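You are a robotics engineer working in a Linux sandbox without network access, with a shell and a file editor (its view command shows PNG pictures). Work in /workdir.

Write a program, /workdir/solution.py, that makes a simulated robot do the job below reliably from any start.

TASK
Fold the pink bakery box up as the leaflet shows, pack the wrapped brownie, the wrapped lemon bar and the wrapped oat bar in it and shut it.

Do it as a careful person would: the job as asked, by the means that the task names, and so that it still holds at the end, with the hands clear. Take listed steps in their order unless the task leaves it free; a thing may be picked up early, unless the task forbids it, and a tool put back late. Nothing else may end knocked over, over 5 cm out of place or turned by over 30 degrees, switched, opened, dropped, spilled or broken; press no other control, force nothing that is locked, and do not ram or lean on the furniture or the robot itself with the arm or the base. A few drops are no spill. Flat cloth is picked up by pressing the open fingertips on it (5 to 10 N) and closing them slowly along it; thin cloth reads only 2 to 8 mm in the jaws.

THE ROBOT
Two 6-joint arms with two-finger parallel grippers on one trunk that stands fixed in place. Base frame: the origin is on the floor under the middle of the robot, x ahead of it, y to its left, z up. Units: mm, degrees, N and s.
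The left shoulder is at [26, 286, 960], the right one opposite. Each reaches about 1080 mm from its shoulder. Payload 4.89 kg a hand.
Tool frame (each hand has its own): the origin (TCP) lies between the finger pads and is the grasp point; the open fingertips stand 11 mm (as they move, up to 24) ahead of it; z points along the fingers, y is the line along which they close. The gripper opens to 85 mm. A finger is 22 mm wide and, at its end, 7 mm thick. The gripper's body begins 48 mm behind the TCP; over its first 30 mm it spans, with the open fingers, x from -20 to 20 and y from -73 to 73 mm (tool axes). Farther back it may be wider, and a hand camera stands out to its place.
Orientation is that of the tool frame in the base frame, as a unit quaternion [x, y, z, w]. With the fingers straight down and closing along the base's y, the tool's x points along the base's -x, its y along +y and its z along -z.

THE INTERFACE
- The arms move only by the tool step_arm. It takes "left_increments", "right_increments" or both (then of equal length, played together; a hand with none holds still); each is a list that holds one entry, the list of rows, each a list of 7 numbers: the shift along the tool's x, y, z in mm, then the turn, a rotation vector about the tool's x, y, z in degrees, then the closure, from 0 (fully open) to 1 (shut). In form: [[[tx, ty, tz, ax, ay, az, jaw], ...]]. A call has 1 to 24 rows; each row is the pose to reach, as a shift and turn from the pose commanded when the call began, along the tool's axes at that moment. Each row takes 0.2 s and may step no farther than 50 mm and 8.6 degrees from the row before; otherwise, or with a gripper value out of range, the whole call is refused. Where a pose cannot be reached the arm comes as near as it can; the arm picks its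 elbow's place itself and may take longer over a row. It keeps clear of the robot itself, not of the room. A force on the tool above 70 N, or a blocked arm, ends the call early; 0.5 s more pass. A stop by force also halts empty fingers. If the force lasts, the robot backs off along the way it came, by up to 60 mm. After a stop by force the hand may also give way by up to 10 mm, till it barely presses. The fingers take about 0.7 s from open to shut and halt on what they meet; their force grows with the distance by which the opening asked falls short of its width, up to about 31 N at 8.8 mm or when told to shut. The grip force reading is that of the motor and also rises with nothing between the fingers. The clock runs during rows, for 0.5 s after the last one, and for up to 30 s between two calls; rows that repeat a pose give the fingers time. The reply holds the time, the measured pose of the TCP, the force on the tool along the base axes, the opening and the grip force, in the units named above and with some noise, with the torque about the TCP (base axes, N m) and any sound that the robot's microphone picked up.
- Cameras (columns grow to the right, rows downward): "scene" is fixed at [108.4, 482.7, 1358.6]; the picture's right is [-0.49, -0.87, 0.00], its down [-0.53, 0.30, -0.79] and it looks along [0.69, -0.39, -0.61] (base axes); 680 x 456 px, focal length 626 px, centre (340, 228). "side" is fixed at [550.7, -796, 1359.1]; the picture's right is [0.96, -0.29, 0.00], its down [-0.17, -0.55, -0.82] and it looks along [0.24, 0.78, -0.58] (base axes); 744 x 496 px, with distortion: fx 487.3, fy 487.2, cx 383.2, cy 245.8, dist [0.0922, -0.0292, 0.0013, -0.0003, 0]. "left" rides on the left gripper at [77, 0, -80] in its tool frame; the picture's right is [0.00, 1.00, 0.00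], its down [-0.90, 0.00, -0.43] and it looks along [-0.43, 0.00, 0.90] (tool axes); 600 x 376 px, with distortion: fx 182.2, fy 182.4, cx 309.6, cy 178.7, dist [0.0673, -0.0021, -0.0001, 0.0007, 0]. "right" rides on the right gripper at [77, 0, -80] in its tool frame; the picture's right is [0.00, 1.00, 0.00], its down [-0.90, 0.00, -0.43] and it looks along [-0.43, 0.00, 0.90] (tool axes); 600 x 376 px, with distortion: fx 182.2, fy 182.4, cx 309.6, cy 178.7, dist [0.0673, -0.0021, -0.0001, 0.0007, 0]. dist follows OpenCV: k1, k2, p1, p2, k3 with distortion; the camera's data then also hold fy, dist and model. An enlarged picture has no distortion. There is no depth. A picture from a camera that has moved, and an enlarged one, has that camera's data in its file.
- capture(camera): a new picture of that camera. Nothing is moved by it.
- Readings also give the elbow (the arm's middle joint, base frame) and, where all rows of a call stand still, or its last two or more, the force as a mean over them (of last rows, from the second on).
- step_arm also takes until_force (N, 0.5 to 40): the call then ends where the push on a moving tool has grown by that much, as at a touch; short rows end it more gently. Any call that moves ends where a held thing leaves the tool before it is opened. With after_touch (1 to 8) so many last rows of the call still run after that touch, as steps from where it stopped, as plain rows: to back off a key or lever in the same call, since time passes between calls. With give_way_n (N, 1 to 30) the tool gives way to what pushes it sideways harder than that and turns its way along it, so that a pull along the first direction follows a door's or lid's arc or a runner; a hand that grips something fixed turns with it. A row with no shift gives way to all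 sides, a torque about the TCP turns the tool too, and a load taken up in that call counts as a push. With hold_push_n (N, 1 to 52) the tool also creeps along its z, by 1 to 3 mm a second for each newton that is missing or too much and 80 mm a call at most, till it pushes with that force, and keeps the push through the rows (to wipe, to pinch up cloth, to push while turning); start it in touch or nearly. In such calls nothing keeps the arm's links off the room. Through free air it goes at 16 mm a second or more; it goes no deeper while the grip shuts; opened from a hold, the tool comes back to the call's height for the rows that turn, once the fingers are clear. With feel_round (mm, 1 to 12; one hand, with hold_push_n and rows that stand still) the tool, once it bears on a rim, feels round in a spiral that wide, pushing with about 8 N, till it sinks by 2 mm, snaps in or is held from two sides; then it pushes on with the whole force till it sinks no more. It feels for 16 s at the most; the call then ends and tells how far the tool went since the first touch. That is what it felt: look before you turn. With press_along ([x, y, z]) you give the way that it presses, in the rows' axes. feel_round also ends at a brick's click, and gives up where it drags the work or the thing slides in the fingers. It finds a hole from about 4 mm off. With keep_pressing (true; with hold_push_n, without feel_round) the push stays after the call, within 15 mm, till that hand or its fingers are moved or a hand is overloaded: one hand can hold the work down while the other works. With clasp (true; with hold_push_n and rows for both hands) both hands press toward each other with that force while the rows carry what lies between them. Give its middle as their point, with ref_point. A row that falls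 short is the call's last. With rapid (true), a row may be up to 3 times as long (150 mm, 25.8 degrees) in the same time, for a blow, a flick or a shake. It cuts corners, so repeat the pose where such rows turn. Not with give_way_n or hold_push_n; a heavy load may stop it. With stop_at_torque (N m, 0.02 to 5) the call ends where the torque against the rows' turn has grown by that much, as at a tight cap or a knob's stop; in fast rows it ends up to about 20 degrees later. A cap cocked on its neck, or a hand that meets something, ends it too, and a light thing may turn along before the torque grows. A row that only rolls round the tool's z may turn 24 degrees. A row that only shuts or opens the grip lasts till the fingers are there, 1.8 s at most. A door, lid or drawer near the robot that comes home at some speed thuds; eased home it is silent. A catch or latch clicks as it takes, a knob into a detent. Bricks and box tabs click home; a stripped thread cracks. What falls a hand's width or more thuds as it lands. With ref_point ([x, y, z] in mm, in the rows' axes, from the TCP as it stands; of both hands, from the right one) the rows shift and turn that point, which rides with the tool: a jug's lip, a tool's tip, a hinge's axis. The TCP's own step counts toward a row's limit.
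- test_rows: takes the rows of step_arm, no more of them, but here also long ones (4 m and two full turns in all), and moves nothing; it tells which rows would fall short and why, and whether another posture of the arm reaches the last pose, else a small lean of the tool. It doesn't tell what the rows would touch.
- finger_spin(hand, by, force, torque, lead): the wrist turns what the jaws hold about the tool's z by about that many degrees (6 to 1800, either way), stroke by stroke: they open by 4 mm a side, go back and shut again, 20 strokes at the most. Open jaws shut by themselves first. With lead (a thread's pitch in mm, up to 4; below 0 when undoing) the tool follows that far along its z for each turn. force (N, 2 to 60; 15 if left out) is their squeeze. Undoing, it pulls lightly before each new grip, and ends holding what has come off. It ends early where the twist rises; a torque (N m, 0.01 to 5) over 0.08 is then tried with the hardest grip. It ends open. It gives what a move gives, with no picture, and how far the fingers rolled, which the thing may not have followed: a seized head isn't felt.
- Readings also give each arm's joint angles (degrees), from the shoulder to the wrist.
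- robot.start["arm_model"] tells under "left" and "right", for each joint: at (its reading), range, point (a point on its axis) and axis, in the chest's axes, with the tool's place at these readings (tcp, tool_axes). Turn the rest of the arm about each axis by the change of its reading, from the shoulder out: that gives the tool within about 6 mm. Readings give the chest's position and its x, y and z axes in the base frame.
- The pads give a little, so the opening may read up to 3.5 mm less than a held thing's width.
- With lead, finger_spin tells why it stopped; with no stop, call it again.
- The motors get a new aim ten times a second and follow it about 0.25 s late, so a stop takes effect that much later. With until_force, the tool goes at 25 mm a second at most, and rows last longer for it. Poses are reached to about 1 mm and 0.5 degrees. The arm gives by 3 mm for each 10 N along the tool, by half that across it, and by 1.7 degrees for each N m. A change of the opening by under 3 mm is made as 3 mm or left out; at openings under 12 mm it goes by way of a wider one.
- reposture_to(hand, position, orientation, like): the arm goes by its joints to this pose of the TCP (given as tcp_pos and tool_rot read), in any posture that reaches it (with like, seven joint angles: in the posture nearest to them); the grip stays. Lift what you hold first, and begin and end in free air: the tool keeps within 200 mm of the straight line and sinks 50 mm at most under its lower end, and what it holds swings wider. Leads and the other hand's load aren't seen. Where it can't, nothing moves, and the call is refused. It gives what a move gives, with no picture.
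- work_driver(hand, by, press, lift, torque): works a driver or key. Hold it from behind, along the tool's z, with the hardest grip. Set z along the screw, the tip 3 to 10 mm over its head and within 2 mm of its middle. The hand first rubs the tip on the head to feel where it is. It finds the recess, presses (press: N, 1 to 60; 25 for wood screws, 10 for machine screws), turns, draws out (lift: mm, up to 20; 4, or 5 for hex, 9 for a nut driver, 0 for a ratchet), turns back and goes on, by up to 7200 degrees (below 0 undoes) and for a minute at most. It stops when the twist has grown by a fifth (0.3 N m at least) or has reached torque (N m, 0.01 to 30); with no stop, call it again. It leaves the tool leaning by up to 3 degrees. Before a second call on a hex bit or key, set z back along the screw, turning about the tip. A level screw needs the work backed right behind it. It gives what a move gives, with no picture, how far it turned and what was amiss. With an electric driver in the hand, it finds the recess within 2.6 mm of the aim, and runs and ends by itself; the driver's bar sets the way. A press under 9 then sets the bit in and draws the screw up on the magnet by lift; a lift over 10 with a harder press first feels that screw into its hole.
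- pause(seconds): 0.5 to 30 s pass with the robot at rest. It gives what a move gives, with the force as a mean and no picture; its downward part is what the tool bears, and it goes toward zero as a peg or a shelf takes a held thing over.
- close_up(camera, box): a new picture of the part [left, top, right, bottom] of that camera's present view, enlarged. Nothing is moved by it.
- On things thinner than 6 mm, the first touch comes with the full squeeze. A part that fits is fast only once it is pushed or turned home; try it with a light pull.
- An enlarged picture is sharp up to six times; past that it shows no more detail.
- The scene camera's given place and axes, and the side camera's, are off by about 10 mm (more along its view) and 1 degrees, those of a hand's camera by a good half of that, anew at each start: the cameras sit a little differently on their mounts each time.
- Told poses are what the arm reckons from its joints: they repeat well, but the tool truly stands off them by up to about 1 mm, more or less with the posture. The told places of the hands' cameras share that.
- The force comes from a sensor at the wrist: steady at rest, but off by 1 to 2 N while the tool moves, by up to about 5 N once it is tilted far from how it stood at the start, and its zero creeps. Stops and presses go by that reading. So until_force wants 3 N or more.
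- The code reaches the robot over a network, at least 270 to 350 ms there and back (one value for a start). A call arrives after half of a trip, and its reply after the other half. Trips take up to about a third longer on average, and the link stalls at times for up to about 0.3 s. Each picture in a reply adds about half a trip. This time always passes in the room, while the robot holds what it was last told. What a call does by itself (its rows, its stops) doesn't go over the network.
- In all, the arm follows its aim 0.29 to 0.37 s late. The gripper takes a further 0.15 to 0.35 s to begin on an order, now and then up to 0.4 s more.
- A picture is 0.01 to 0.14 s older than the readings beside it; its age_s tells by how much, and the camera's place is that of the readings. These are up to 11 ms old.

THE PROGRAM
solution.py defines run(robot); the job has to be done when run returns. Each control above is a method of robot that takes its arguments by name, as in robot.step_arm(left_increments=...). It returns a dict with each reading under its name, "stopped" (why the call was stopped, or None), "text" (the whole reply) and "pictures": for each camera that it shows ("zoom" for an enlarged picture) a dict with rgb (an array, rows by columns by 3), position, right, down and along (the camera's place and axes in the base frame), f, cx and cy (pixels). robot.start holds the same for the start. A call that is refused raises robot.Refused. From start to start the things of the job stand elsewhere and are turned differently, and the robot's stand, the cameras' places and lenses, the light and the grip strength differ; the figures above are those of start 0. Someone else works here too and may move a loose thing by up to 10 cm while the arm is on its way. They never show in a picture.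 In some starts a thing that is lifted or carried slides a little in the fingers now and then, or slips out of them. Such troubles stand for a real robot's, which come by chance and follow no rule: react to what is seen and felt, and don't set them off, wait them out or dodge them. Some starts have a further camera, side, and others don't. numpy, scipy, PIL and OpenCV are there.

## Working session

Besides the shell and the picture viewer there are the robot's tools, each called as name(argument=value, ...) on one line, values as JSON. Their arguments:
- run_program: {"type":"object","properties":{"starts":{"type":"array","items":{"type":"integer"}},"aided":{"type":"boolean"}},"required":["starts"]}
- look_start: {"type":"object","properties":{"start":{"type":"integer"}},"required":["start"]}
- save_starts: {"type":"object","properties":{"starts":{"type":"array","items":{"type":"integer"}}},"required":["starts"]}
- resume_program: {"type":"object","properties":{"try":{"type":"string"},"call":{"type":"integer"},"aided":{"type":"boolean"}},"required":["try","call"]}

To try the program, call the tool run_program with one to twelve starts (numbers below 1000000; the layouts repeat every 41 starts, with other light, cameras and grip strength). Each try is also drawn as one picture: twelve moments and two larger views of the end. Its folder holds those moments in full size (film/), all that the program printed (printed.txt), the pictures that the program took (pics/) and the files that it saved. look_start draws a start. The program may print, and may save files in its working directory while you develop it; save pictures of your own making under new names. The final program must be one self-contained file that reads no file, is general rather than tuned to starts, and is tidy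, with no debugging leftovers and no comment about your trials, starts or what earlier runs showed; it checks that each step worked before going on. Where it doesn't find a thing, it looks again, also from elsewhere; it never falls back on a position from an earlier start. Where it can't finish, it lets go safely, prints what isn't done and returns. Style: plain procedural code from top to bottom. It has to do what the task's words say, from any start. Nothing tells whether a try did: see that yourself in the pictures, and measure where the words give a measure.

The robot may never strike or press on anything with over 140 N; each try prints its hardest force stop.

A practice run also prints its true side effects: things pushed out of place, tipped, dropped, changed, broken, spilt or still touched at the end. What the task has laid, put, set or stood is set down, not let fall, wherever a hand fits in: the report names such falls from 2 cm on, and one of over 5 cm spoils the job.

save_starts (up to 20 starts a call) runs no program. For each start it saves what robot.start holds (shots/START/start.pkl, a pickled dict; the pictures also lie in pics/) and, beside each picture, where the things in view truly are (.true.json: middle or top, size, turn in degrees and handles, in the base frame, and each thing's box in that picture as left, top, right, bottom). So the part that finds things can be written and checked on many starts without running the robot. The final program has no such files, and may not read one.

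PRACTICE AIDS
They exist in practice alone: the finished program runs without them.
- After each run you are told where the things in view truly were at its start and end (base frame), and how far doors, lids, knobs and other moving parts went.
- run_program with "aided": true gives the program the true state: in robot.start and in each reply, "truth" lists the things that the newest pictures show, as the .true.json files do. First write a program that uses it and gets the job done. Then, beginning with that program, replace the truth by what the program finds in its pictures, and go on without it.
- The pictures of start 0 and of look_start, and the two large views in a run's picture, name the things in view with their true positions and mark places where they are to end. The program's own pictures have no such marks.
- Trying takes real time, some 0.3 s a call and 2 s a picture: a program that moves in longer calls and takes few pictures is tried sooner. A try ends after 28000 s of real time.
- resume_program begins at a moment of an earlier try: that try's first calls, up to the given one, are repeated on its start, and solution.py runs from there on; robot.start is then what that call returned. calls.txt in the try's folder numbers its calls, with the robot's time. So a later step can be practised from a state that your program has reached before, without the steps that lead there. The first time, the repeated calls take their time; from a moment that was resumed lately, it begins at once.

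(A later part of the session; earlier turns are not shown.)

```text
truly, parts that move: pink bakery box left lid wing turns from 90 (shut) to 0 (open) degrees: 0 at the start, 0 to 157.9 on the way, 93.4 at the end; pink bakery box left front ear turns from 90 (shut) to 0 (open) degrees: -0 at the start, -25.4 to 145.5 on the way, 89.6 at the end; pink bakery box lid turns from 90 (shut) to 0 (open) degrees: 0 at the start, -1 to 94.5 on the way, 94.4 at the end; pink bakery box left back ear turns from 90 (shut) to 0 (open) degrees: 0 at the start, -25.4 to 146 on the way, 89.5 at the end; pink bakery box lid flap turns from 90 (shut) to 0 (open) degrees: 0 at the start, 0 to 97.1 on the way, 85.2 at the end; pink bakery box inner wall turns from 90 (shut) to 0 (open) degrees: -0 at the start, -0 to 121.7 on the way, 87.9 at the end; pink bakery box back wall turns from 90 (shut) to 0 (open) degrees: -0 at the start, -0.9 to 90.5 on the way, 87.8 at the end; pink bakery box wall top turns from 90 (shut) to 0 (open) degrees: -0 at the start, -0 to 94.6 on the way, 91.5 at the end
The box is folded, packed and shut.

start 58: the program ran to its end; ended at 982 s after 365 calls; force stops 0; side effects: none; picture: runs/044_start58/film.png
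truly, at the start (base frame, mm): pink bakery box middle [789.0, -154.0, 741.0], turned -20.0 degrees; wrapped brownie middle [739.0, -523.0, 749.0], turned -2.0 degrees; pink bakery box inside top [790.0, -152.0, 743.0], turned -20.0 degrees; wrapped lemon bar middle [939.0, -396.0, 749.0], turned -82.0 degrees; wrapped oat bar middle [774.0, 294.0, 749.0], turned 85.0 degrees; pink bakery box left lid wing middle [767.0, 94.0, 741.0], turned to 0.0 degrees (shut 90.0, open 0.0); pink bakery box left back ear middle [718.0, -7.0, 741.0], turned to 0.0 degrees (shut 90.0, open 0.0); pink bakery box left side middle [679.0, -113.0, 741.0], turned to 0.0 degrees (shut 90.0, open 0.0); pink bakery box lid middle [867.0, 54.0, 741.0], turned to 0.0 degrees (shut 90.0, open 0.0); pink bakery box back wall middle [829.0, -48.0, 741.0], turned to -0.0 degrees (shut 90.0, open 0.0); pink bakery box inner wall middle [729.0, -316.0, 741.0], turned to -0.0 degrees (shut 90.0, open 0.0); pink bakery box lid flap middle [903.0, 151.0, 741.0], turned to 0.0 degrees (shut 90.0, open 0.0); pink bakery box left front ear middle [640.0, -218.0, 741.0], turned to -0.0 degrees (shut 90.0, open 0.0); pink bakery box wall top middle [740.0, -288.0, 741.0], turned to -0.0 degrees (shut 90.0, open 0.0); pink bakery box front wall middle [750.0, -260.0, 741.0], turned to -0.0 degrees (shut 90.0, open 0.0)
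truly, at the end (base frame, mm): pink bakery box middle [712.0, -108.0, 741.0], turned -3.0 degrees; wrapped brownie middle [769.0, -109.0, 752.0], turned 87.0 degrees; pink bakery box inside top [713.0, -106.0, 743.0], turned -3.0 degrees; wrapped lemon bar middle [656.0, -104.0, 752.0], turned 87.0 degrees; wrapped oat bar middle [712.0, -112.0, 752.0], turned -93.0 degrees; pink bakery box lid middle [713.0, -101.0, 792.0], turned to 93.9 degrees (shut 90.0, open 0.0); pink bakery box back wall middle [717.0, -20.0, 768.0], turned to 87.7 degrees (shut 90.0, open 0.0); pink bakery box right back ear middle [779.0, -28.0, 768.0], turned to 89.5 degrees (shut 90.0, open 0.0); pink bakery box right lid wing middle [798.0, -108.0, 772.0], turned to 95.0 degrees (shut 90.0, open 0.0); pink bakery box left back ear middle [654.0, -22.0, 768.0], turned to 89.5 degrees (shut 90.0, open 0.0); pink bakery box wall top middle [708.0, -191.0, 794.0], turned to 92.9 degrees (shut 90.0, open 0.0); pink bakery box right side middle [804.0, -112.0, 768.0], turned to 89.6 degrees (shut 90.0, open 0.0); pink bakery box left lid wing middle [627.0, -100.0, 771.0], turned to 94.0 degrees (shut 90.0, open 0.0); pink bakery box left side middle [621.0, -104.0, 768.0], turned to 89.7 degrees (shut 90.0, open 0.0); pink bakery box lid flap middle [709.0, -183.0, 768.0], turned to 85.9 degrees (shut 90.0, open 0.0); pink bakery box inner wall middle [709.0, -188.0, 768.0], turned to 86.3 degrees (shut 90.0, open 0.0)
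truly, parts that move: pink bakery box left lid wing turns from 90 (shut) to 0 (open) degrees: 0 at the start, 0 to 158 on the way, 94 at the end; pink bakery box left back ear turns from 90 (shut) to 0 (open) degrees: 0 at the start, -21.8 to 145.3 on the way, 89.5 at the end; pink bakery box left side turns from 90 (shut) to 0 (open) degrees: 0 at the start, 0 to 144 on the way, 89.7 at the end; pink bakery box lid turns from 90 (shut) to 0 (open) degrees: 0 at the start, -1 to 93.9 on the way, 93.9 at the end; pink bakery box back wall turns from 90 (shut) to 0 (open) degrees: -0 at the start, -1.3 to 90.5 on the way, 87.7 at the end; pink bakery box inner wall turns from 90 (shut) to 0 (open) degrees: -0 at the start, -0 to 121.5 on the way, 86.3 at the end; pink bakery box lid flap turns from 90 (shut) to 0 (open) degrees: 0 at the start, 0 to 105.2 on the way, 85.9 at the end; pink bakery box left front ear turns from 90 (shut) to 0 (open) degrees: -0 at the start, -21.9 to 145.5 on the way, 89.6 at the end
The box is folded, packed and shut.

start 59: the program ran to its end; ended at 970 s after 362 calls; force stops 0; side effects: none; picture: runs/044_start59/film.png
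truly, at the start (base frame, mm): pink bakery box middle [777.0, -113.0, 741.0], turned 29.0 degrees; wrapped brownie middle [678.0, -402.0, 749.0], turned -92.0 degrees; pink bakery box inside top [776.0, -111.0, 743.0], turned 29.0 degrees; wrapped lemon bar middle [822.0, -379.0, 749.0], turned -136.0 degrees; wrapped oat bar middle [711.0, 349.0, 749.0], turned -128.0 degrees; pink bakery box lid flap middle [617.0, 170.0, 741.0], turned to 0.0 degrees (shut 90.0, open 0.0); pink bakery box left lid wing middle [573.0, 30.0, 741.0], turned to 0.0 degrees (shut 90.0, open 0.0); pink bakery box lid middle [668.0, 80.0, 741.0], turned to 0.0 degrees (shut 90.0, open 0.0); pink bakery box right lid wing middle [760.0, 136.0, 741.0], turned to 0.0 degrees (shut 90.0, open 0.0); pink bakery box left back ear middle [619.0, -73.0, 741.0], turned to 0.0 degrees (shut 90.0, open 0.0); pink bakery box back wall middle [721.0, -14.0, 741.0], turned to -0.0 degrees (shut 90.0, open 0.0); pink bakery box left front ear middle [730.0, -269.0, 741.0], turned to -0.0 degrees (shut 90.0, open 0.0); pink bakery box right back ear middle [825.0, 43.0, 741.0], turned to 0.0 degrees (shut 90.0, open 0.0); pink bakery box inner wall middle [862.0, -263.0, 741.0], turned to -0.0 degrees (shut 90.0, open 0.0); pink bakery box left side middle [674.0, -171.0, 741.0], turned to 0.0 degrees (shut 90.0, open 0.0); pink bakery box wall top middle [848.0, -237.0, 741.0], turned to -0.0 degrees (shut 90.0, open 0.0)
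truly, at the end (base frame, mm): pink bakery box middle [707.0, -109.0, 741.0], turned -2.0 degrees; wrapped brownie middle [765.0, -112.0, 752.0], turned -93.0 degrees; pink bakery box inside top [707.0, -107.0, 743.0], turned -2.0 degrees; wrapped lemon bar middle [652.0, -106.0, 752.0], turned -92.0 degrees; wrapped oat bar middle [708.0, -111.0, 752.0], turned 88.0 degrees; pink bakery box lid middle [708.0, -102.0, 791.0], turned to 94.5 degrees (shut 90.0, open 0.0); pink bakery box back wall middle [710.0, -21.0, 768.0], turned to 87.8 degrees (shut 90.0, open 0.0); pink bakery box right back ear middle [772.0, -27.0, 768.0], turned to 89.5 degrees (shut 90.0, open 0.0); pink bakery box right lid wing middle [793.0, -107.0, 771.0], turned to 95.1 degrees (shut 90.0, open 0.0); pink bakery box wall top middle [705.0, -192.0, 794.0], turned to 92.7 degrees (shut 90.0, open 0.0); pink bakery box right side middle [799.0, -112.0, 768.0], turned to 89.7 degrees (shut 90.0, open 0.0); pink bakery box left back ear middle [648.0, -23.0, 768.0], turned to 89.5 degrees (shut 90.0, open 0.0); pink bakery box left lid wing middle [622.0, -102.0, 770.0], turned to 94.6 degrees (shut 90.0, open 0.0); pink bakery box left side middle [616.0, -106.0, 768.0], turned to 89.7 degrees (shut 90.0, open 0.0); pink bakery box lid flap middle [705.0, -184.0, 766.0], turned to 85.2 degrees (shut 90.0, open 0.0); pink bakery box inner wall middle [705.0, -188.0, 768.0], turned to 86.6 degrees (shut 90.0, open 0.0)
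truly, parts that move: pink bakery box lid flap turns from 90 (shut) to 0 (open) degrees: 0 at the start, 0 to 103.4 on the way, 85.2 at the end; pink bakery box left lid wing turns from 90 (shut) to 0 (open) degrees: 0 at the start, 0 to 159.8 on the way, 94.6 at the end; pink bakery box lid turns from 90 (shut) to 0 (open) degrees: 0 at the start, -1.1 to 94.5 on the way, 94.5 at the end; pink bakery box right lid wing turns from 90 (shut) to 0 (open) degrees: 0 at the start, 0 to 160.7 on the way, 95.1 at the end; pink bakery box left back ear turns from 90 (shut) to 0 (open) degrees: 0 at the start, -25.7 to 145.6 on the way, 89.5 at the end; pink bakery box back wall turns from 90 (shut) to 0 (open) degrees: -0 at the start, -1.1 to 90.5 on the way, 87.8 at the end; pink bakery box left front ear turns from 90 (shut) to 0 (open) degrees: -0 at the start, -25.7 to 144.1 on the way, 89.6 at the end; pink bakery box right back ear turns from 90 (shut) to 0 (open) degrees: 0 at the start, -26.6 to 144.1 on the way, 89.5 at the end
The box is folded, packed and shut.

start 60: the program ran to its end; ended at 1012 s after 363 calls; force stops 0; side effects: none; picture: runs/044_start60/film.png
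truly, at the start (base frame, mm): pink bakery box middle [721.0, -169.0, 741.0], turned 19.0 degrees; wrapped brownie middle [936.0, -368.0, 749.0], turned -130.0 degrees; pink bakery box inside top [720.0, -167.0, 743.0], turned 19.0 degrees; wrapped lemon bar middle [756.0, -475.0, 749.0], turned 139.0 degrees; wrapped oat bar middle [630.0, 335.0, 749.0], turned 96.0 degrees; pink bakery box lid middle [650.0, 41.0, 741.0], turned to 0.0 degrees (shut 90.0, open 0.0); pink bakery box lid flap middle [618.0, 139.0, 741.0], turned to 0.0 degrees (shut 90.0, open 0.0); pink bakery box left lid wing middle [547.0, 10.0, 741.0], turned to 0.0 degrees (shut 90.0, open 0.0); pink bakery box right lid wing middle [751.0, 79.0, 741.0], turned to 0.0 degrees (shut 90.0, open 0.0); pink bakery box back wall middle [685.0, -61.0, 741.0], turned to -0.0 degrees (shut 90.0, open 0.0); pink bakery box left back ear middle [573.0, -99.0, 741.0], turned to 0.0 degrees (shut 90.0, open 0.0); pink bakery box right back ear middle [797.0, -25.0, 741.0], turned to 0.0 degrees (shut 90.0, open 0.0); pink bakery box left front ear middle [645.0, -313.0, 741.0], turned to -0.0 degrees (shut 90.0, open 0.0); pink bakery box left side middle [609.0, -206.0, 741.0], turned to 0.0 degrees (shut 90.0, open 0.0); pink bakery box inner wall middle [776.0, -332.0, 741.0], turned to -0.0 degrees (shut 90.0, open 0.0); pink bakery box wall top middle [766.0, -304.0, 741.0], turned to -0.0 degrees (shut 90.0, open 0.0)
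truly, at the end (base frame, mm): pink bakery box middle [704.0, -116.0, 741.0], turned 1.0 degrees; wrapped brownie middle [649.0, -120.0, 752.0], turned -88.0 degrees; pink bakery box inside top [704.0, -114.0, 743.0], turned 1.0 degrees; wrapped lemon bar middle [762.0, -114.0, 752.0], turned -90.0 degrees; wrapped oat bar middle [705.0, -116.0, 752.0], turned 91.0 degrees; pink bakery box lid middle [704.0, -109.0, 792.0], turned to 94.1 degrees (shut 90.0, open 0.0); pink bakery box wall top middle [706.0, -199.0, 794.0], turned to 90.7 degrees (shut 90.0, open 0.0); pink bakery box right lid wing middle [789.0, -110.0, 771.0], turned to 96.3 degrees (shut 90.0, open 0.0); pink bakery box right side middle [796.0, -114.0, 768.0], turned to 89.6 degrees (shut 90.0, open 0.0); pink bakery box inner wall middle [705.0, -196.0, 768.0], turned to 88.6 degrees (shut 90.0, open 0.0); pink bakery box lid flap middle [705.0, -191.0, 767.0], turned to 85.6 degrees (shut 90.0, open 0.0); pink bakery box back wall middle [703.0, -28.0, 768.0], turned to 87.7 degrees (shut 90.0, open 0.0); pink bakery box front wall middle [706.0, -203.0, 768.0], turned to 89.5 degrees (shut 90.0, open 0.0); pink bakery box right back ear middle [765.0, -31.0, 768.0], turned to 89.5 degrees (shut 90.0, open 0.0); pink bakery box right front ear middle [768.0, -198.0, 768.0], turned to 89.6 degrees (shut 90.0, open 0.0); pink bakery box left lid wing middle [618.0, -113.0, 771.0], turned to 93.8 degrees (shut 90.0, open 0.0)
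truly, parts that move: pink bakery box lid turns from 90 (shut) to 0 (open) degrees: 0 at the start, -1.1 to 94.1 on the way, 94.1 at the end; pink bakery box lid flap turns from 90 (shut) to 0 (open) degrees: 0 at the start, 0 to 100.2 on the way, 85.6 at the end; pink bakery box left lid wing turns from 90 (shut) to 0 (open) degrees: 0 at the start, 0 to 157.6 on the way, 93.8 at the end; pink bakery box right lid wing turns from 90 (shut) to 0 (open) degrees: 0 at the start, 0 to 161.9 on the way, 96.3 at the end; pink bakery box back wall turns from 90 (shut) to 0 (open) degrees: -0 at the start, -1.1 to 90.5 on the way, 87.7 at the end; pink bakery box left back ear turns from 90 (shut) to 0 (open) degrees: 0 at the start, -27.8 to 144.9 on the way, 89.5 at the end; pink bakery box right back ear turns from 90 (shut) to 0 (open) degrees: 0 at the start, -24.6 to 144.2 on the way, 89.5 at the end; pink bakery box left front ear turns from 90 (shut) to 0 (open) degrees: -0 at the start, -27.8 to 144.2 on the way, 89.6 at the end
The box is folded, packed and shut.

start 62: the program ran to its end; ended at 308 s after 121 calls; force stops 0; side effects: none; picture: runs/044_start62/film.png
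truly, at the start (base frame, mm): pink bakery box middle [730.0, -130.0, 741.0], turned 31.0 degrees; wrapped brownie middle [641.0, -402.0, 749.0], turned 135.0 degrees; pink bakery box inside top [729.0, -128.0, 743.0], turned 31.0 degrees; wrapped lemon bar middle [946.0, -366.0, 749.0], turned -29.0 degrees; wrapped oat bar middle [668.0, 384.0, 749.0], turned -138.0 degrees; pink bakery box lid flap middle [564.0, 150.0, 741.0], turned to 0.0 degrees (shut 90.0, open 0.0); pink bakery box lid middle [617.0, 61.0, 741.0], turned to -0.0 degrees (shut 90.0, open 0.0); pink bakery box right lid wing middle [708.0, 119.0, 741.0], turned to 0.0 degrees (shut 90.0, open 0.0); pink bakery box left lid wing middle [522.0, 9.0, 741.0], turned to 0.0 degrees (shut 90.0, open 0.0); pink bakery box back wall middle [672.0, -32.0, 741.0], turned to -0.0 degrees (shut 90.0, open 0.0); pink bakery box left front ear middle [686.0, -287.0, 741.0], turned to -0.0 degrees (shut 90.0, open 0.0); pink bakery box right back ear middle [774.0, 27.0, 741.0], turned to 0.0 degrees (shut 90.0, open 0.0); pink bakery box left back ear middle [571.0, -93.0, 741.0], turned to 0.0 degrees (shut 90.0, open 0.0); pink bakery box inner wall middle [818.0, -278.0, 741.0], turned to -0.0 degrees (shut 90.0, open 0.0); pink bakery box left side middle [628.0, -190.0, 741.0], turned to 0.0 degrees (shut 90.0, open 0.0); pink bakery box wall top middle [803.0, -253.0, 741.0], turned to -0.0 degrees (shut 90.0, open 0.0)
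truly, at the end (base frame, mm): pink bakery box middle [697.0, -110.0, 742.0], turned 2.0 degrees; wrapped brownie middle [641.0, -402.0, 749.0], turned 135.0 degrees; pink bakery box inside top [697.0, -108.0, 743.0], turned 2.0 degrees; wrapped lemon bar middle [946.0, -366.0, 749.0], turned -29.0 degrees; wrapped oat bar middle [668.0, 384.0, 749.0], turned -138.0 degrees; pink bakery box right side middle [790.0, -108.0, 768.0], turned to 86.7 degrees (shut 90.0, open 0.0); pink bakery box right back ear middle [793.0, 4.0, 768.0], turned to -12.2 degrees (shut 90.0, open 0.0); pink bakery box back wall middle [694.0, 3.0, 742.0], turned to 0.0 degrees (shut 90.0, open 0.0); pink bakery box lid flap middle [688.0, 214.0, 741.0], turned to 0.0 degrees (shut 90.0, open 0.0); pink bakery box right front ear middle [799.0, -219.0, 768.0], turned to -12.3 degrees (shut 90.0, open 0.0); pink bakery box left side middle [579.0, -113.0, 742.0], turned to 0.0 degrees (shut 90.0, open 0.0); pink bakery box left back ear middle [576.0, -1.0, 742.0], turned to 0.0 degrees (shut 90.0, open 0.0); pink bakery box front wall middle [700.0, -223.0, 742.0], turned to 0.0 degrees (shut 90.0, open 0.0); pink bakery box lid middle [691.0, 111.0, 741.0], turned to -0.0 degrees (shut 90.0, open 0.0); pink bakery box wall top middle [700.0, -253.0, 742.0], turned to -0.0 degrees (shut 90.0, open 0.0); pink bakery box right lid wing middle [798.0, 117.0, 742.0], turned to 0.0 degrees (shut 90.0, open 0.0)
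truly, parts that move: pink bakery box lid flap turns from 90 (shut) to 0 (open) degrees: 0 at the start, 0 to 0 on the way, 0 at the end; pink bakery box lid turns from 90 (shut) to 0 (open) degrees: -0 at the start, -0 to -0 on the way, -0 at the end; pink bakery box right lid wing turns from 90 (shut) to 0 (open) degrees: 0 at the start, 0 to 0 on the way, 0 at the end; pink bakery box left lid wing turns from 90 (shut) to 0 (open) degrees: 0 at the start, 0 to 0 on the way, 0 at the end; pink bakery box back wall turns from 90 (shut) to 0 (open) degrees: -0 at the start, -0 to -0 on the way, 0 at the end; pink bakery box left front ear turns from 90 (shut) to 0 (open) degrees: -0 at the start, -0 to -0 on the way, 0 at the end; pink bakery box right back ear turns from 90 (shut) to 0 (open) degrees: 0 at the start, -26.7 to 0 on the way, -12.2 at the end; pink bakery box left back ear turns from 90 (shut) to 0 (open) degrees: 0 at the start, 0 to 0 on the way, 0 at the end
the card's edge was not felt.
three tries failed.
Not done: fold the sides, fold the ears, lock the front wall, stand the back wall up, fold the wings, fold the flap, pack the bars, shut the lid

start 66: the program ran to its end; ended at 1106 s after 407 calls; force stops 0; side effects: none; picture: runs/044_start66/film.png
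truly, at the start (base frame, mm): pink bakery box middle [762.0, 64.0, 741.0], turned -177.0 degrees; wrapped brownie middle [721.0, -383.0, 749.0], turned -151.0 degrees; pink bakery box inside top [762.0, 63.0, 743.0], turned -177.0 degrees; wrapped lemon bar middle [861.0, -390.0, 749.0], turned 106.0 degrees; wrapped oat bar middle [918.0, 296.0, 749.0], turned -100.0 degrees; pink bakery box right front ear middle [638.0, 170.0, 741.0], turned to -0.0 degrees (shut 90.0, open 0.0); pink bakery box inner wall middle [752.0, 237.0, 741.0], turned to -0.0 degrees (shut 90.0, open 0.0); pink bakery box wall top middle [754.0, 207.0, 741.0], turned to -0.0 degrees (shut 90.0, open 0.0); pink bakery box front wall middle [755.0, 178.0, 741.0], turned to -0.0 degrees (shut 90.0, open 0.0); pink bakery box right side middle [644.0, 57.0, 741.0], turned to 0.0 degrees (shut 90.0, open 0.0); pink bakery box right lid wing middle [668.0, -166.0, 741.0], turned to 0.0 degrees (shut 90.0, open 0.0); pink bakery box lid flap middle [782.0, -260.0, 741.0], turned to 0.0 degrees (shut 90.0, open 0.0); pink bakery box right back ear middle [651.0, -55.0, 741.0], turned to 0.0 degrees (shut 90.0, open 0.0); pink bakery box left front ear middle [873.0, 184.0, 741.0], turned to -0.0 degrees (shut 90.0, open 0.0); pink bakery box lid middle [776.0, -156.0, 741.0], turned to 0.0 degrees (shut 90.0, open 0.0); pink bakery box left side middle [880.0, 72.0, 741.0], turned to 0.0 degrees (shut 90.0, open 0.0)
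truly, at the end (base frame, mm): pink bakery box middle [707.0, 103.0, 741.0], turned -179.0 degrees; wrapped brownie middle [765.0, 105.0, 752.0], turned -87.0 degrees; pink bakery box inside top [707.0, 101.0, 743.0], turned -179.0 degrees; wrapped lemon bar middle [708.0, 104.0, 752.0], turned -89.0 degrees; wrapped oat bar middle [652.0, 101.0, 752.0], turned 91.0 degrees; pink bakery box lid middle [707.0, 96.0, 792.0], turned to 94.2 degrees (shut 90.0, open 0.0); pink bakery box back wall middle [709.0, 16.0, 768.0], turned to 87.8 degrees (shut 90.0, open 0.0); pink bakery box left back ear middle [772.0, 21.0, 768.0], turned to 89.5 degrees (shut 90.0, open 0.0); pink bakery box left lid wing middle [793.0, 101.0, 771.0], turned to 95.1 degrees (shut 90.0, open 0.0); pink bakery box wall top middle [705.0, 187.0, 794.0], turned to 93.0 degrees (shut 90.0, open 0.0); pink bakery box left side middle [799.0, 105.0, 768.0], turned to 89.6 degrees (shut 90.0, open 0.0); pink bakery box right back ear middle [647.0, 18.0, 768.0], turned to 89.5 degrees (shut 90.0, open 0.0); pink bakery box right lid wing middle [622.0, 97.0, 771.0], turned to 93.9 degrees (shut 90.0, open 0.0); pink bakery box right side middle [616.0, 101.0, 768.0], turned to 89.6 degrees (shut 90.0, open 0.0); pink bakery box lid flap middle [706.0, 178.0, 767.0], turned to 85.6 degrees (shut 90.0, open 0.0); pink bakery box inner wall middle [705.0, 183.0, 768.0], turned to 86.3 degrees (shut 90.0, open 0.0)
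truly, parts that move: pink bakery box right front ear turns from 90 (shut) to 0 (open) degrees: -0 at the start, -26.6 to 146.5 on the way, 89.6 at the end; pink bakery box inner wall turns from 90 (shut) to 0 (open) degrees: -0 at the start, -0 to 120.8 on the way, 86.3 at the end; pink bakery box wall top turns from 90 (shut) to 0 (open) degrees: -0 at the start, -0 to 95 on the way, 93 at the end; pink bakery box front wall turns from 90 (shut) to 0 (open) degrees: -0 at the start, -0.1 to 90.9 on the way, 89.5 at the end; pink bakery box right side turns from 90 (shut) to 0 (open) degrees: 0 at the start, 0 to 145.8 on the way, 89.6 at the end; pink bakery box right lid wing turns from 90 (shut) to 0 (open) degrees: 0 at the start, 0 to 158.3 on the way, 93.9 at the end; pink bakery box lid flap turns from 90 (shut) to 0 (open) degrees: 0 at the start, 0 to 102 on the way, 85.6 at the end; pink bakery box right back ear turns from 90 (shut) to 0 (open) degrees: 0 at the start, -26.6 to 145.8 on the way, 89.5 at the end
The box is folded, packed and shut.

start 73: the program ran to its end; ended at 964 s after 355 calls; force stops 0; side effects: none; picture: runs/044_start73/film.png
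truly, at the start (base frame, mm): pink bakery box middle [757.0, -50.0, 741.0], turned -174.0 degrees; wrapped brownie middle [728.0, -479.0, 749.0], turned 52.0 degrees; pink bakery box inside top [757.0, -52.0, 743.0], turned -174.0 degrees; wrapped lemon bar middle [945.0, -496.0, 749.0], turned 41.0 degrees; wrapped oat bar middle [995.0, 212.0, 749.0], turned -73.0 degrees; pink bakery box right lid wing middle [674.0, -285.0, 741.0], turned to 0.0 degrees (shut 90.0, open 0.0); pink bakery box right back ear middle [652.0, -175.0, 741.0], turned to 0.0 degrees (shut 90.0, open 0.0); pink bakery box lid flap middle [791.0, -373.0, 741.0], turned to 0.0 degrees (shut 90.0, open 0.0); pink bakery box lid middle [780.0, -271.0, 741.0], turned to 0.0 degrees (shut 90.0, open 0.0); pink bakery box right front ear middle [628.0, 49.0, 741.0], turned to -0.0 degrees (shut 90.0, open 0.0); pink bakery box back wall middle [769.0, -163.0, 741.0], turned to -0.0 degrees (shut 90.0, open 0.0); pink bakery box right side middle [640.0, -63.0, 741.0], turned to 0.0 degrees (shut 90.0, open 0.0); pink bakery box inner wall middle [739.0, 121.0, 741.0], turned to -0.0 degrees (shut 90.0, open 0.0); pink bakery box wall top middle [742.0, 92.0, 741.0], turned to -0.0 degrees (shut 90.0, open 0.0); pink bakery box front wall middle [745.0, 62.0, 741.0], turned to -0.0 degrees (shut 90.0, open 0.0); pink bakery box left lid wing middle [888.0, -263.0, 741.0], turned to 0.0 degrees (shut 90.0, open 0.0)
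truly, at the end (base frame, mm): pink bakery box middle [705.0, 108.0, 741.0], turned -179.0 degrees; wrapped brownie middle [763.0, 111.0, 752.0], turned 92.0 degrees; pink bakery box inside top [705.0, 106.0, 743.0], turned -179.0 degrees; wrapped lemon bar middle [705.0, 106.0, 752.0], turned 91.0 degrees; wrapped oat bar middle [650.0, 106.0, 752.0], turned -89.0 degrees; pink bakery box lid middle [705.0, 101.0, 792.0], turned to 94.0 degrees (shut 90.0, open 0.0); pink bakery box wall top middle [703.0, 191.0, 794.0], turned to 92.7 degrees (shut 90.0, open 0.0); pink bakery box left lid wing middle [791.0, 105.0, 771.0], turned to 94.5 degrees (shut 90.0, open 0.0); pink bakery box left side middle [797.0, 110.0, 768.0], turned to 89.6 degrees (shut 90.0, open 0.0); pink bakery box lid flap middle [704.0, 183.0, 767.0], turned to 85.7 degrees (shut 90.0, open 0.0); pink bakery box inner wall middle [703.0, 187.0, 768.0], turned to 86.6 degrees (shut 90.0, open 0.0); pink bakery box back wall middle [707.0, 20.0, 768.0], turned to 87.7 degrees (shut 90.0, open 0.0); pink bakery box front wall middle [703.0, 194.0, 768.0], turned to 89.5 degrees (shut 90.0, open 0.0); pink bakery box left back ear middle [770.0, 26.0, 768.0], turned to 89.5 degrees (shut 90.0, open 0.0); pink bakery box left front ear middle [766.0, 192.0, 768.0], turned to 89.6 degrees (shut 90.0, open 0.0); pink bakery box right lid wing middle [620.0, 101.0, 771.0], turned to 94.0 degrees (shut 90.0, open 0.0)
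truly, parts that move: pink bakery box right lid wing turns from 90 (shut) to 0 (open) degrees: 0 at the start, 0 to 158.4 on the way, 94 at the end; pink bakery box right back ear turns from 90 (shut) to 0 (open) degrees: 0 at the start, -27.9 to 145.5 on the way, 89.5 at the end; pink bakery box lid flap turns from 90 (shut) to 0 (open) degrees: 0 at the start, 0 to 103.2 on the way, 85.7 at the end; pink bakery box lid turns from 90 (shut) to 0 (open) degrees: 0 at the start, -1 to 94 on the way, 94 at the end; pink bakery box right front ear turns from 90 (shut) to 0 (open) degrees: -0 at the start, -27.9 to 144.4 on the way, 89.6 at the end; pink bakery box back wall turns from 90 (shut) to 0 (open) degrees: -0 at the start, -0.9 to 90.5 on the way, 87.7 at the end; pink bakery box right side turns from 90 (shut) to 0 (open) degrees: 0 at the start, -0.1 to 146.3 on the way, 89.6 at the end; pink bakery box inner wall turns from 90 (shut) to 0 (open) degrees: -0 at the start, -0.1 to 121.1 on the way, 86.6 at the end
The box is folded, packed and shut.

start 78: the program ran to its end; ended at 310 s after 106 calls; force stops 0; side effects: none; picture: runs/044_start78/film.png
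truly, at the start (base frame, mm): pink bakery box middle [709.0, 116.0, 741.0], turned 148.0 degrees; wrapped brownie middle [825.0, -340.0, 749.0], turned -18.0 degrees; pink bakery box inside top [708.0, 115.0, 743.0], turned 148.0 degrees; wrapped lemon bar middle [689.0, -460.0, 749.0], turned 49.0 degrees; wrapped oat bar middle [713.0, 408.0, 749.0], turned -156.0 degrees; pink bakery box right front ear middle [668.0, 274.0, 741.0], turned to -0.0 degrees (shut 90.0, open 0.0); pink bakery box right side middle [609.0, 178.0, 741.0], turned to 0.0 degrees (shut 90.0, open 0.0); pink bakery box front wall middle [769.0, 213.0, 741.0], turned to -0.0 degrees (shut 90.0, open 0.0); pink bakery box wall top middle [785.0, 238.0, 741.0], turned to -0.0 degrees (shut 90.0, open 0.0); pink bakery box inner wall middle [800.0, 263.0, 741.0], turned to -0.0 degrees (shut 90.0, open 0.0); pink bakery box lid flap middle [539.0, -160.0, 741.0], turned to 0.0 degrees (shut 90.0, open 0.0); pink bakery box right back ear middle [550.0, 83.0, 741.0], turned to 0.0 degrees (shut 90.0, open 0.0); pink bakery box left lid wing middle [683.0, -131.0, 741.0], turned to 0.0 degrees (shut 90.0, open 0.0); pink bakery box back wall middle [650.0, 20.0, 741.0], turned to -0.0 degrees (shut 90.0, open 0.0); pink bakery box left front ear middle [869.0, 150.0, 741.0], turned to -0.0 degrees (shut 90.0, open 0.0); pink bakery box left side middle [810.0, 54.0, 741.0], turned to -0.0 degrees (shut 90.0, open 0.0)
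truly, at the end (base frame, mm): pink bakery box middle [694.0, 111.0, 742.0], turned 178.0 degrees; wrapped brownie middle [825.0, -340.0, 749.0], turned -18.0 degrees; pink bakery box inside top [694.0, 109.0, 743.0], turned 178.0 degrees; wrapped lemon bar middle [689.0, -460.0, 749.0], turned 49.0 degrees; wrapped oat bar middle [713.0, 408.0, 749.0], turned -156.0 degrees; pink bakery box left side middle [787.0, 108.0, 768.0], turned to 86.9 degrees (shut 90.0, open 0.0); pink bakery box left back ear middle [789.0, -4.0, 768.0], turned to -12.9 degrees (shut 90.0, open 0.0); pink bakery box back wall middle [689.0, -2.0, 741.0], turned to -0.0 degrees (shut 90.0, open 0.0); pink bakery box lid flap middle [681.0, -213.0, 741.0], turned to 0.0 degrees (shut 90.0, open 0.0); pink bakery box left front ear middle [798.0, 219.0, 768.0], turned to -12.9 degrees (shut 90.0, open 0.0); pink bakery box right side middle [576.0, 116.0, 742.0], turned to 0.0 degrees (shut 90.0, open 0.0); pink bakery box right back ear middle [572.0, 3.0, 742.0], turned to 0.0 degrees (shut 90.0, open 0.0); pink bakery box front wall middle [698.0, 224.0, 742.0], turned to 0.0 degrees (shut 90.0, open 0.0); pink bakery box lid middle [685.0, -110.0, 741.0], turned to 0.0 degrees (shut 90.0, open 0.0); pink bakery box wall top middle [699.0, 254.0, 742.0], turned to -0.0 degrees (shut 90.0, open 0.0); pink bakery box left lid wing middle [793.0, -118.0, 742.0], turned to 0.0 degrees (shut 90.0, open 0.0)
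truly, parts that move: pink bakery box right front ear turns from 90 (shut) to 0 (open) degrees: -0 at the start, -0 to -0 on the way, 0 at the end; pink bakery box right side turns from 90 (shut) to 0 (open) degrees: 0 at the start, 0 to 0 on the way, 0 at the end; pink bakery box front wall turns from 90 (shut) to 0 (open) degrees: -0 at the start, -0 to -0 on the way, 0 at the end; pink bakery box wall top turns from 90 (shut) to 0 (open) degrees: -0 at the start, -0 to -0 on the way, -0 at the end; pink bakery box inner wall turns from 90 (shut) to 0 (open) degrees: -0 at the start, -0 to 0.1 on the way, 0 at the end; pink bakery box lid flap turns from 90 (shut) to 0 (open) degrees: 0 at the start, 0 to 0 on the way, 0 at the end; pink bakery box right back ear turns from 90 (shut) to 0 (open) degrees: 0 at the start, 0 to 0 on the way, 0 at the end; pink bakery box left lid wing turns from 90 (shut) to 0 (open) degrees: 0 at the start, 0 to 0 on the way, 0 at the end
three tries failed.
Not done: fold the sides, fold the ears, lock the front wall, stand the back wall up, fold the wings, fold the flap, pack the bars, shut the lid
```

View /workdir/runs/044_start62/film.png

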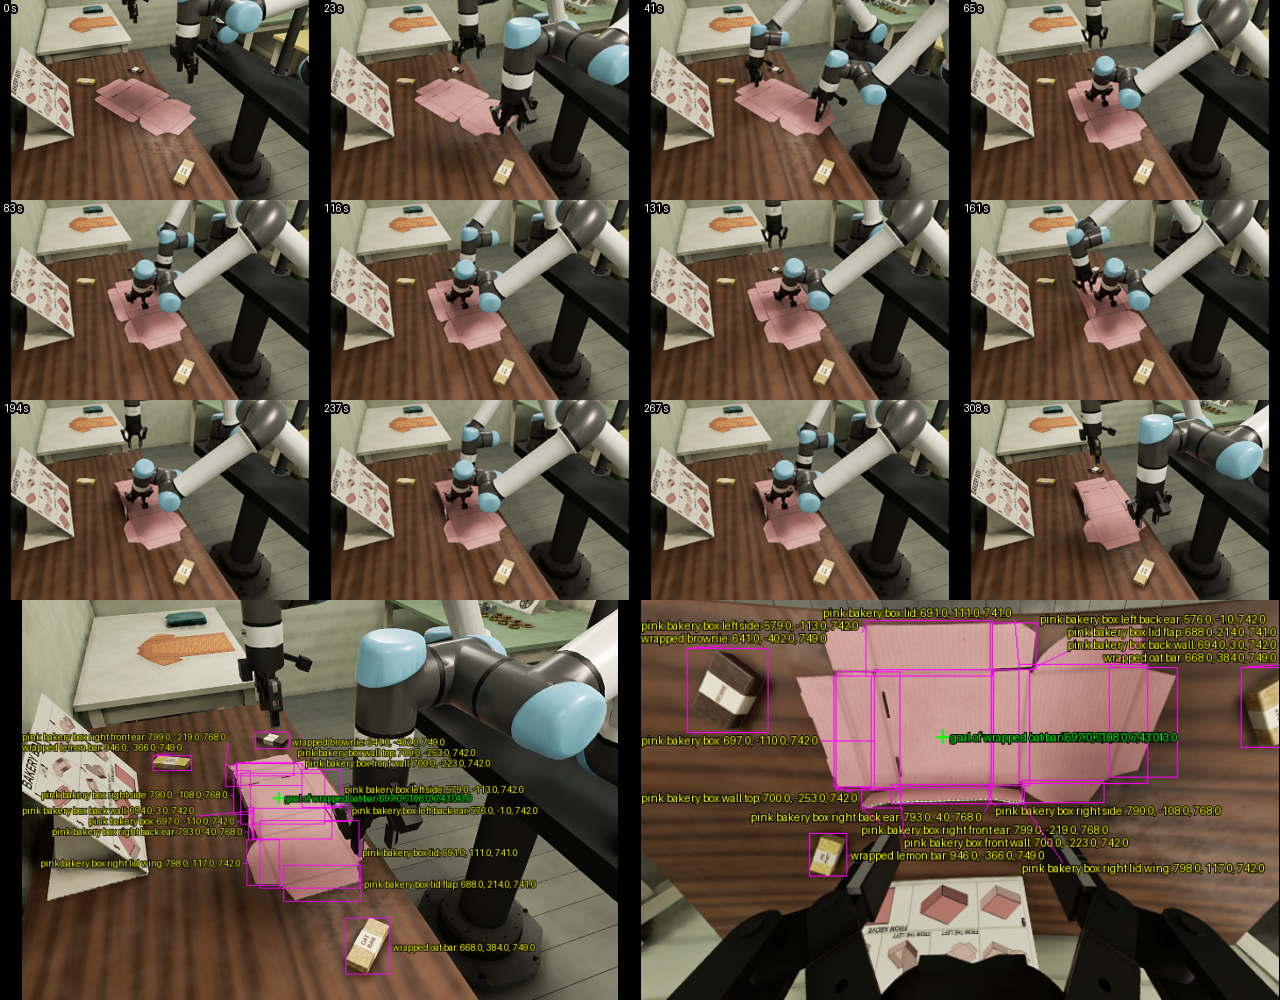

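```bash
cd /workdir && sed -n 470,860p solution.py
```

```text
            left = [sum(np.linalg.norm(call[h][i][0] - state[h][0])
                        + np.linalg.norm(twist(state[h], call[h][i])) for h in call)
                    for i in range(min(map(len, call.values())))]
            paths = {hand: poses[np.argmin(left):] for hand, poses in rows.items()}
        else:
            raise Missed(f"a move was stopped ({reply['stopped']})")
    return False


def pause(seconds):
    note(state['robot'].pause(seconds=seconds))


def press(paths, force, **options):
    """Play paths while the hands push straight down with this force."""
    state['pressing'].update(paths)
    down = -Z @ state[next(iter(paths))][1]
    move(paths, hold_push_n=force, press_along=down.tolist(), **options)


def release(hands):
    """Lift the hands that were pressing, and learn where their commands now stand."""
    hands = [hand for hand in hands if hand in state['pressing']]
    if hands:
        move({hand: [shifted(state[hand], 45 * Z)] for hand in hands})
        state.update({hand: measured(hand) for hand in hands})
        state['pressing'].difference_update(hands)


def camera_bearing(tool):
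    """Where the hand's camera stands round the wrist; 0 is toward the robot."""
    return np.degrees(np.arctan2(-tool[1, 0], -tool[0, 0]))


def travel(goals, height=None, **pace):
    """Go up, across and down.  The cameras turn by way of the robot's side, as the wrists must."""
    release(goals)
    height = height or max(TABLE + 110, np.vstack(box_rims())[:, 2].max() + 55)
    paths = {}
    for hand, goal in goals.items():
        up, over = (shifted(p, Z * max(0, height - p[0][2])) for p in (state[hand], goal))
        a, b = camera_bearing(up[1]), camera_bearing(over[1])
        halfway = up[1] @ Rotation.from_rotvec(twist(up, over) / 2, degrees=True).as_matrix()
        if abs(a - b) > 100:
            halfway = turn(Z, (a + b) / 2) @ world_pose(Z, -Z, -X, 0)[1]
        paths[hand] = [up, ((up[0] + over[0]) / 2, halfway, goal[2]), over, goal]
    move(paths, **pace)
    if any(np.linalg.norm(state[hand][0] - goal[0]) > 1 for hand, goal in goals.items()):
        move({hand: [goal] for hand, goal in goals.items()})


def aside(hand, distance):
    """A pose above the hand's own end of the work, out of the other one's way."""
    side = 1 if hand == 'left' else -1
    return world_pose(vec(660, known['y'] + side * distance, TABLE + 210), -Z, side * Y, 45)


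def pin(hand, u, v, z=3, tilt=30, force=35):
    """Hold the card down with open fingertips until this hand is next moved."""
    at = lambda above: pose((u, v, z + above), lean(own(hand), tilt), own(hand), 45)
    raised = max(0, v - 86.6) * np.tan(np.radians(np.clip(known['back wall'], 0, 50)))
    travel({hand: at(17 + raised)})
    move({hand: [at(5)]}, mm=8)
    press({hand: [STILL] * 6}, force, keep_pressing=True)
    if abs(tip_of(hand)[2] - z - 4) > 7:
        raise Missed('the holding hand did not come down on the card')


def hold_down(hand, u, v, **how):
    """Move the other hand out of the way, then pin the card."""
    travel({other(hand): aside(other(hand), max(120, 190 - v * own(hand)[1]))})
    pin(hand, u, v, **how)


# ---------------------------------------------------------------- finding the things

def survey(attempt=0):
    """A picture of each half of the table; later attempts are taken from other places."""
    x, y = ((590, 330), (620, 430), (560, 230))[attempt % 3]
    travel({hand: world_pose(vec(x, side * y, TABLE + 370), lean(-X, 22), -X, 85)
            for hand, side in zip(HANDS, (1, -1))})
    return [capture(hand) for hand in HANDS]


def find_blank():
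    """Find the flat blank and give the hands their roles."""
    for attempt in range(3):
        pics = survey(attempt)
        search_box(pics, range(-180, 180, 3))
        fits = []
        for heading in known['heading'] + vec(0, 180):
            known.update(dict.fromkeys(mount('left') + mount('right'), 0.0))
            search_box(pics, heading + np.arange(-6, 7, 2))
            fits.append((fit_box(pics, PLACE + mount('left') + mount('right')), dict(known)))
        agreement, values = max(fits, key=lambda fit: fit[0])
        known.update(values)
        if agreement > 0.5:
            state['mirror'] = 1 if bearing(known['heading'])[1] > 0 else -1
            state['back'], state['front'] = HANDS[::state['mirror']]
            if calibrate(pics):
                return pics
    raise Stuck('the flat box was not found')


def in_box(bar):
    return np.abs(to_box(vec(*bar[:2], TABLE))).max() < 100


def find_loose_bars(count, pics=None):
    """Find this many bars on the table, looking from elsewhere while some are missing."""
    bars = []
    for attempt in range(3):
        pics = pics if pics and not attempt else survey(attempt)
        for pic, side in zip(pics, (1, -1)):
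            for bar in find_bars(pic, (820, side * 340), 300, 350):
                if not in_box(bar) and all(np.linalg.norm((bar - b)[:2]) > 35 for b in bars):
                    bars.append(bar)
        if len(bars) >= count:
            state['bars'], state['survey'] = bars, pics
            return
    raise Stuck(f'only {len(bars)} of {count} bars were found on the table')


def view(hand, v, angle, height):
    """A pose within reach from which the hand's camera looks down on the box."""
    side = turn(Z, angle) @ -X
    spot = np.clip(to_world((0, v, 0)) - 20 * side, (600, -300, 0), (760, 300, TABLE))
    return world_pose(within_reach(hand, spot, 830) + height * Z, -Z, side, 85)


def look(creases=()):
    """Find the box again and measure these creases."""
    front, back = state['front'], state['back']
    before, fits = dict(known), []
    for v, height in ((50, 250), (0, 340), (120, 300)):
        travel({front: view(front, v, 0, height), back: aside(back, 470)})
        pic = capture(front)
        search_box([pic], known['heading'] + np.arange(-36, 37, 3))
        fit_box([pic], PLACE)
        for name in creases:
            search_crease(pic, name)
        fits.append((fit_box([pic], PLACE + list(creases)), dict(known), pic))
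        known.update(before)
        if fits[-1][0] > 0.65:
            break
    agreement, values, pic = max(fits, key=lambda fit: fit[0])
    if agreement < 0.5:
        raise Stuck('the box was not recognised')
    known.update(values)
    return pic


def calibrate(pics):
    """Learn the cameras' mounts from more pictures of the flat blank, with the wrists turned."""
    for hand in HANDS:
        for v, angle in ((150, -75), (50, 0), (-30, 75)):
            travel({hand: view(hand, v, angle * state['mirror'], 250),
                    other(hand): aside(other(hand), 520)})
            pics = pics + [capture(hand)]
    for _ in range(2):
        agreement = fit_box(pics, PLACE + mount('left') + mount('right'))
    return agreement > 0.7


# ---------------------------------------------------------------- handling the bars

def hand_for(bar):
    return HANDS[int(bar[1] < 0)]


def bar_grip(bar, tilt=0, gap=64, above=0):
    """The hand round a bar's middle, leaning along the bar toward its own shoulder."""
    along = bearing(bar[2])
    inward = along * np.sign(along @ (shoulder(hand_for(bar)) - vec(*bar[:2], TABLE)))
    tip = vec(*bar[:2], TABLE + 5 + 11 * np.sin(np.radians(tilt)) + above)
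    return world_pose(tip, lean(inward, tilt), -along * np.sign(along[0]), 40)[:2] + (gap,)


def needed_tilt(bar):
    """The least lean at which the arm reaches a bar."""
    def stretch(tilt):
        place, tool, _ = bar_grip(bar, tilt)
        return np.linalg.norm((place - 220 * tool[:, 2] - shoulder(hand_for(bar)))[:2])

    tilts = (0, 10, 20, 30)
    return next((tilt for tilt in tilts if stretch(tilt) < 905), min(tilts, key=stretch))


def hover_over(bar, hand):
    """Come down over a bar in two stages, looking at each whether it still lies there."""
    above, been_low = 115, False
    for _ in range(6):
        travel({hand: bar_grip(bar, needed_tilt(bar), 85, above)},
               TABLE + 60 if above < 100 else None)
        pic = capture(hand)
        seen = [b for b in find_bars(pic, bar, 130, 130) if not in_box(b)
                and all(np.linalg.norm((b - o)[:2]) > 30 for o in state['bars'] if o is not bar)]
        if not seen and above > 100:
            break
        nearest = min(seen, key=lambda b: np.linalg.norm((b - bar)[:2]), default=bar)
        leeway = 5 if been_low and above > 100 else above / 5
        agrees = seen and (np.abs(wrap(nearest - bar, vec(1e4, 1e4, 180))) < leeway).all()
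        bar[:] = nearest
        been_low |= above < 100
        if agrees and been_low:
            return pic
        above = 40 if agrees else 115
    raise Missed('a bar was not where it had been seen')


def holds_bar(hand):
    """Is a bar's white band seen between the pads?"""
    pic, (place, tool, _) = capture(hand), measured(hand)
    along = unit(tool[:, 0] * (1, 1, 0))
    top = place + tool[:, 2] * tip_length(40) + (13 - 11 * abs(tool[2, 0])) * Z
    x, y = np.meshgrid(np.arange(-9, 4), np.arange(-13, 14))
    patch = project(pic, top + x[..., None] * along + y[..., None] * tool[:, 1])
    colour = np.median(sample(pic['smooth'], patch), axis=(0, 1))
    red, green, blue = np.log((colour + 8) / (pic['wood'] + 8))
    return green > 0.05 and blue - red > 0.28 and sample(pic['pink'], patch).mean() < 0


def is_brownie(pic, bar):
    """Are the bar's ends much darker than the white band round its middle?"""
    along, across = np.meshgrid(np.arange(-40, 41, 2), np.arange(-12, 13, 2))
    top = (vec(*bar[:2], TABLE + 18) + along[..., None] * bearing(bar[2])
           + across[..., None] * bearing(bar[2] + 90))
    red = sample(pic['smooth'], project(pic, top))[..., 0]
    return np.median(red[abs(along) > 22]) < 0.65 * np.median(red[abs(along) < 9])


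def grip_lightly(hand, widest, wanted):
    """Close a little farther each time, till the squeeze will do: a hard grip dents a bar."""
    for opening in np.arange(widest, 34, -0.45):
        move({hand: [(None, None, opening + 4.5)] * 3})
        move({hand: [(None, None, opening)] * 4})
        squeezes = [squeeze_of(hand)]
        while len(squeezes) < 5 and abs(np.mean(squeezes) - wanted) < 1 / len(squeezes) ** 0.5:
            pause(0.5)
            squeezes.append(squeeze_of(hand))
        if np.mean(squeezes) > wanted:
            return


def pick_up(bar):
    """Grip a bar no harder than it needs.  Gives the hand and its pose at the grip."""
    hand = hand_for(bar)
    travel({other(hand): aside(other(hand), 330)})
    for _ in range(3):
        widest, wanted = (37.3, 1.15) if is_brownie(hover_over(bar, hand), bar) else (39.3, 0.9)
        at = lambda gap, above=0: bar_grip(bar, needed_tilt(bar), gap, above)
        move({hand: [at(66, 40), at(66, 22)]}, mm=12)
        if move({hand: [at(66, 2)]}, mm=3, until_force=3.5):
            raise Missed('a finger came down on something')
        move({hand: [at(48)] * 3})
        grip_lightly(hand, widest, wanted + 0.3 * np.clip(state['slips'] - 1, 0, 3))
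        state['carrying'], grip = hand, at(state[hand][2])
        move({hand: [shifted(grip, 42 * Z)] * 2}, mm=7)
        if holds_bar(hand):
            return hand, grip
        state['slips'] += 1
        set_down(hand, grip, 60)
    raise Missed('a bar was not picked up')


def set_down(hand, goal, opening):
    """Lower the held bar until it rests, let go and lift the hand."""
    move({hand: [goal]}, mm=3, until_force=3.5)
    move({hand: [(None, None, opening)] * 4})
    state['carrying'] = None
    move({hand: [shifted(state[hand], 75 * Z)]}, mm=25)


def carry(hand, goal, by_way_of=()):
    """Bring the held bar to above its place, just over the walls, and check that it is there."""
    height = goal[0][2] + 70
    way = [(vec(*spot[:2], height), *goal[1:]) for spot in (*by_way_of, goal[0])]
    travel({hand: way[0]}, height, mm=25, deg=6)
    move({hand: way + [shifted(goal, 42 * Z)] * 3}, mm=20)
    if not holds_bar(hand) and squeeze_of(hand) < 0.9:
        state['carrying'], state['slips'] = None, state['slips'] + 1
        raise Missed('a bar slipped out of the fingers')
    state['slips'] = 0


# ---------------------------------------------------------------- making room

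def work_place():
    """Where the box must lie for both arms to reach every panel."""
    return vec(700, -105 * state['mirror'], 90 * state['mirror'])


def way_to_work_place(count):
    change = work_place() - box_place()
    return box_place() + np.outer(np.linspace(0, 1, count), (*change[:2], wrap(change[2])))


def in_the_way(bar):
    """Would the sliding blank, or the fingers that fold it, touch a bar that lies here?"""
    corners = bar_corners(bar)
    points = np.vstack([np.linspace(corners[i - 1], corners[i], 6) for i in range(4)])
    for place, margin in zip(way_to_work_place(9), (-99, 10, 15, 20, 20, 20, 20, 20, 38)):
        u, v, _ = to_box(points, place).T
        for half_width, start, end in ((145, -144, 295), (93, -199, 347)):
            if ((abs(u) < half_width + margin) & (v > start - margin) & (v < end + margin)).any():
                return True
    return False


def free_spot(bar):
    """The nearest bare wood within easy reach where a bar is out of the way."""
    hand, step = hand_for(bar), 5
    plane = grid((780, np.sign(bar[1]) * 420), 280, 330, step, 0)
    pic = state['survey'][HANDS.index(hand)]
    pixels = project(pic, plane)
    shade = np.log((sample(pic['smooth'], pixels) + 8) / (pic['wood'] + 8))
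    table = (sample(pic['pink'], pixels) != 0) & (shade[..., 2] - shade[..., 0] < 0.42)
    table |= np.linalg.norm(plane[..., :2] - bar[:2], axis=2) < 62
    table = cv2.morphologyEx(table.astype(np.uint8), cv2.MORPH_CLOSE, np.ones((5, 5)))
    room = cv2.distanceTransform(np.pad(table, 1), cv2.DIST_L2, 5)[1:-1, 1:-1] * step
    spots = plane[(room > 75) & (np.linalg.norm(plane - shoulder(hand), axis=2) < 880)][:, :2]
    for spot in spots[np.argsort(np.linalg.norm(spots - bar[:2], axis=1))]:
        spot = vec(*spot, bar[2])
        apart = all(np.linalg.norm((spot - b)[:2]) > 125 for b in state['bars'] if b is not bar)
        if apart and not any(in_the_way(spot + (0, dy, 0)) for dy in (-12, 12)):
            return spot
    raise Stuck('there is no free spot for a bar')


def shift_bar(bar):
    """Put a bar on a free spot."""
    hand, grip = pick_up(bar)
    spot = free_spot(bar)
    goal = shifted(grip, (spot - bar) * (1, 1, 0))
    carry(hand, goal)
    set_down(hand, goal, 60)
    bar[:] = spot


def clear_bars():
    for _ in range(8):
        blocking = [bar for bar in state['bars'] if in_the_way(bar) or needed_tilt(bar)]
        if not blocking:
            return
        try:
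            shift_bar(max(blocking, key=lambda bar: abs(bar[1])))
        except Missed as reason:
            let_go(reason)
            find_loose_bars(len(state['bars']))
    raise Stuck('the bars could not be moved out of the way')


def slide_box():
    """Press on both ends of the card and slide it to the work place."""
    starts = {}
    ends = {state['front']: 0 if known['wall top'] else -140,
            state['back']: 240 if known['flap'] else 290}
    for hand, v in ends.items():
        spot = to_world((0, v, 9))
        inward = shoulder(hand) - spot * (1, 1, 0) - TABLE * Z
        tilt = np.interp(np.linalg.norm(inward), (880, 980), (12, 28))
        starts[hand] = world_pose(spot, lean(inward, tilt), inward, 50)
    travel({hand: shifted(start, 14 * Z) for hand, start in starts.items()})
    move({hand: [start] for hand, start in starts.items()}, mm=6)
    press({hand: [STILL] * 5 for hand in starts}, 15)
    way = way_to_work_place(6)
    paths = {hand: [(to_world(to_box(state[hand][0]), place),
                     turn(Z, place[2] - known['heading']) @ state[hand][1], None) for place in way]
             for hand in starts}
    for path in paths.values():  # the card trails the fingers by some 12 mm
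        last = path[-1][0] - path[-2][0]
        path.append(shifted(path[-1], last * min(8, 12 / (np.linalg.norm(last) + 1e-6))))
    press(paths, 15, mm=8, deg=2.5)
    known.update(zip(PLACE, way[-1]))


def arrange(slack):
    """Clear the bars away and bring the box to the work place, within this share of its leeway."""
    for attempt in range(8):
        clear_bars()
        off = np.abs(wrap(box_place() - work_place(), vec(1e4, 1e4, 360))) / (35, 40, 8)
        if off.max() < (slack if attempt < 3 else 1):
            return
        try:
            slide_box()
        except Missed as reason:
            let_go(reason)
        look()
    raise Stuck('the box could not be slid within reach of both arms')
```

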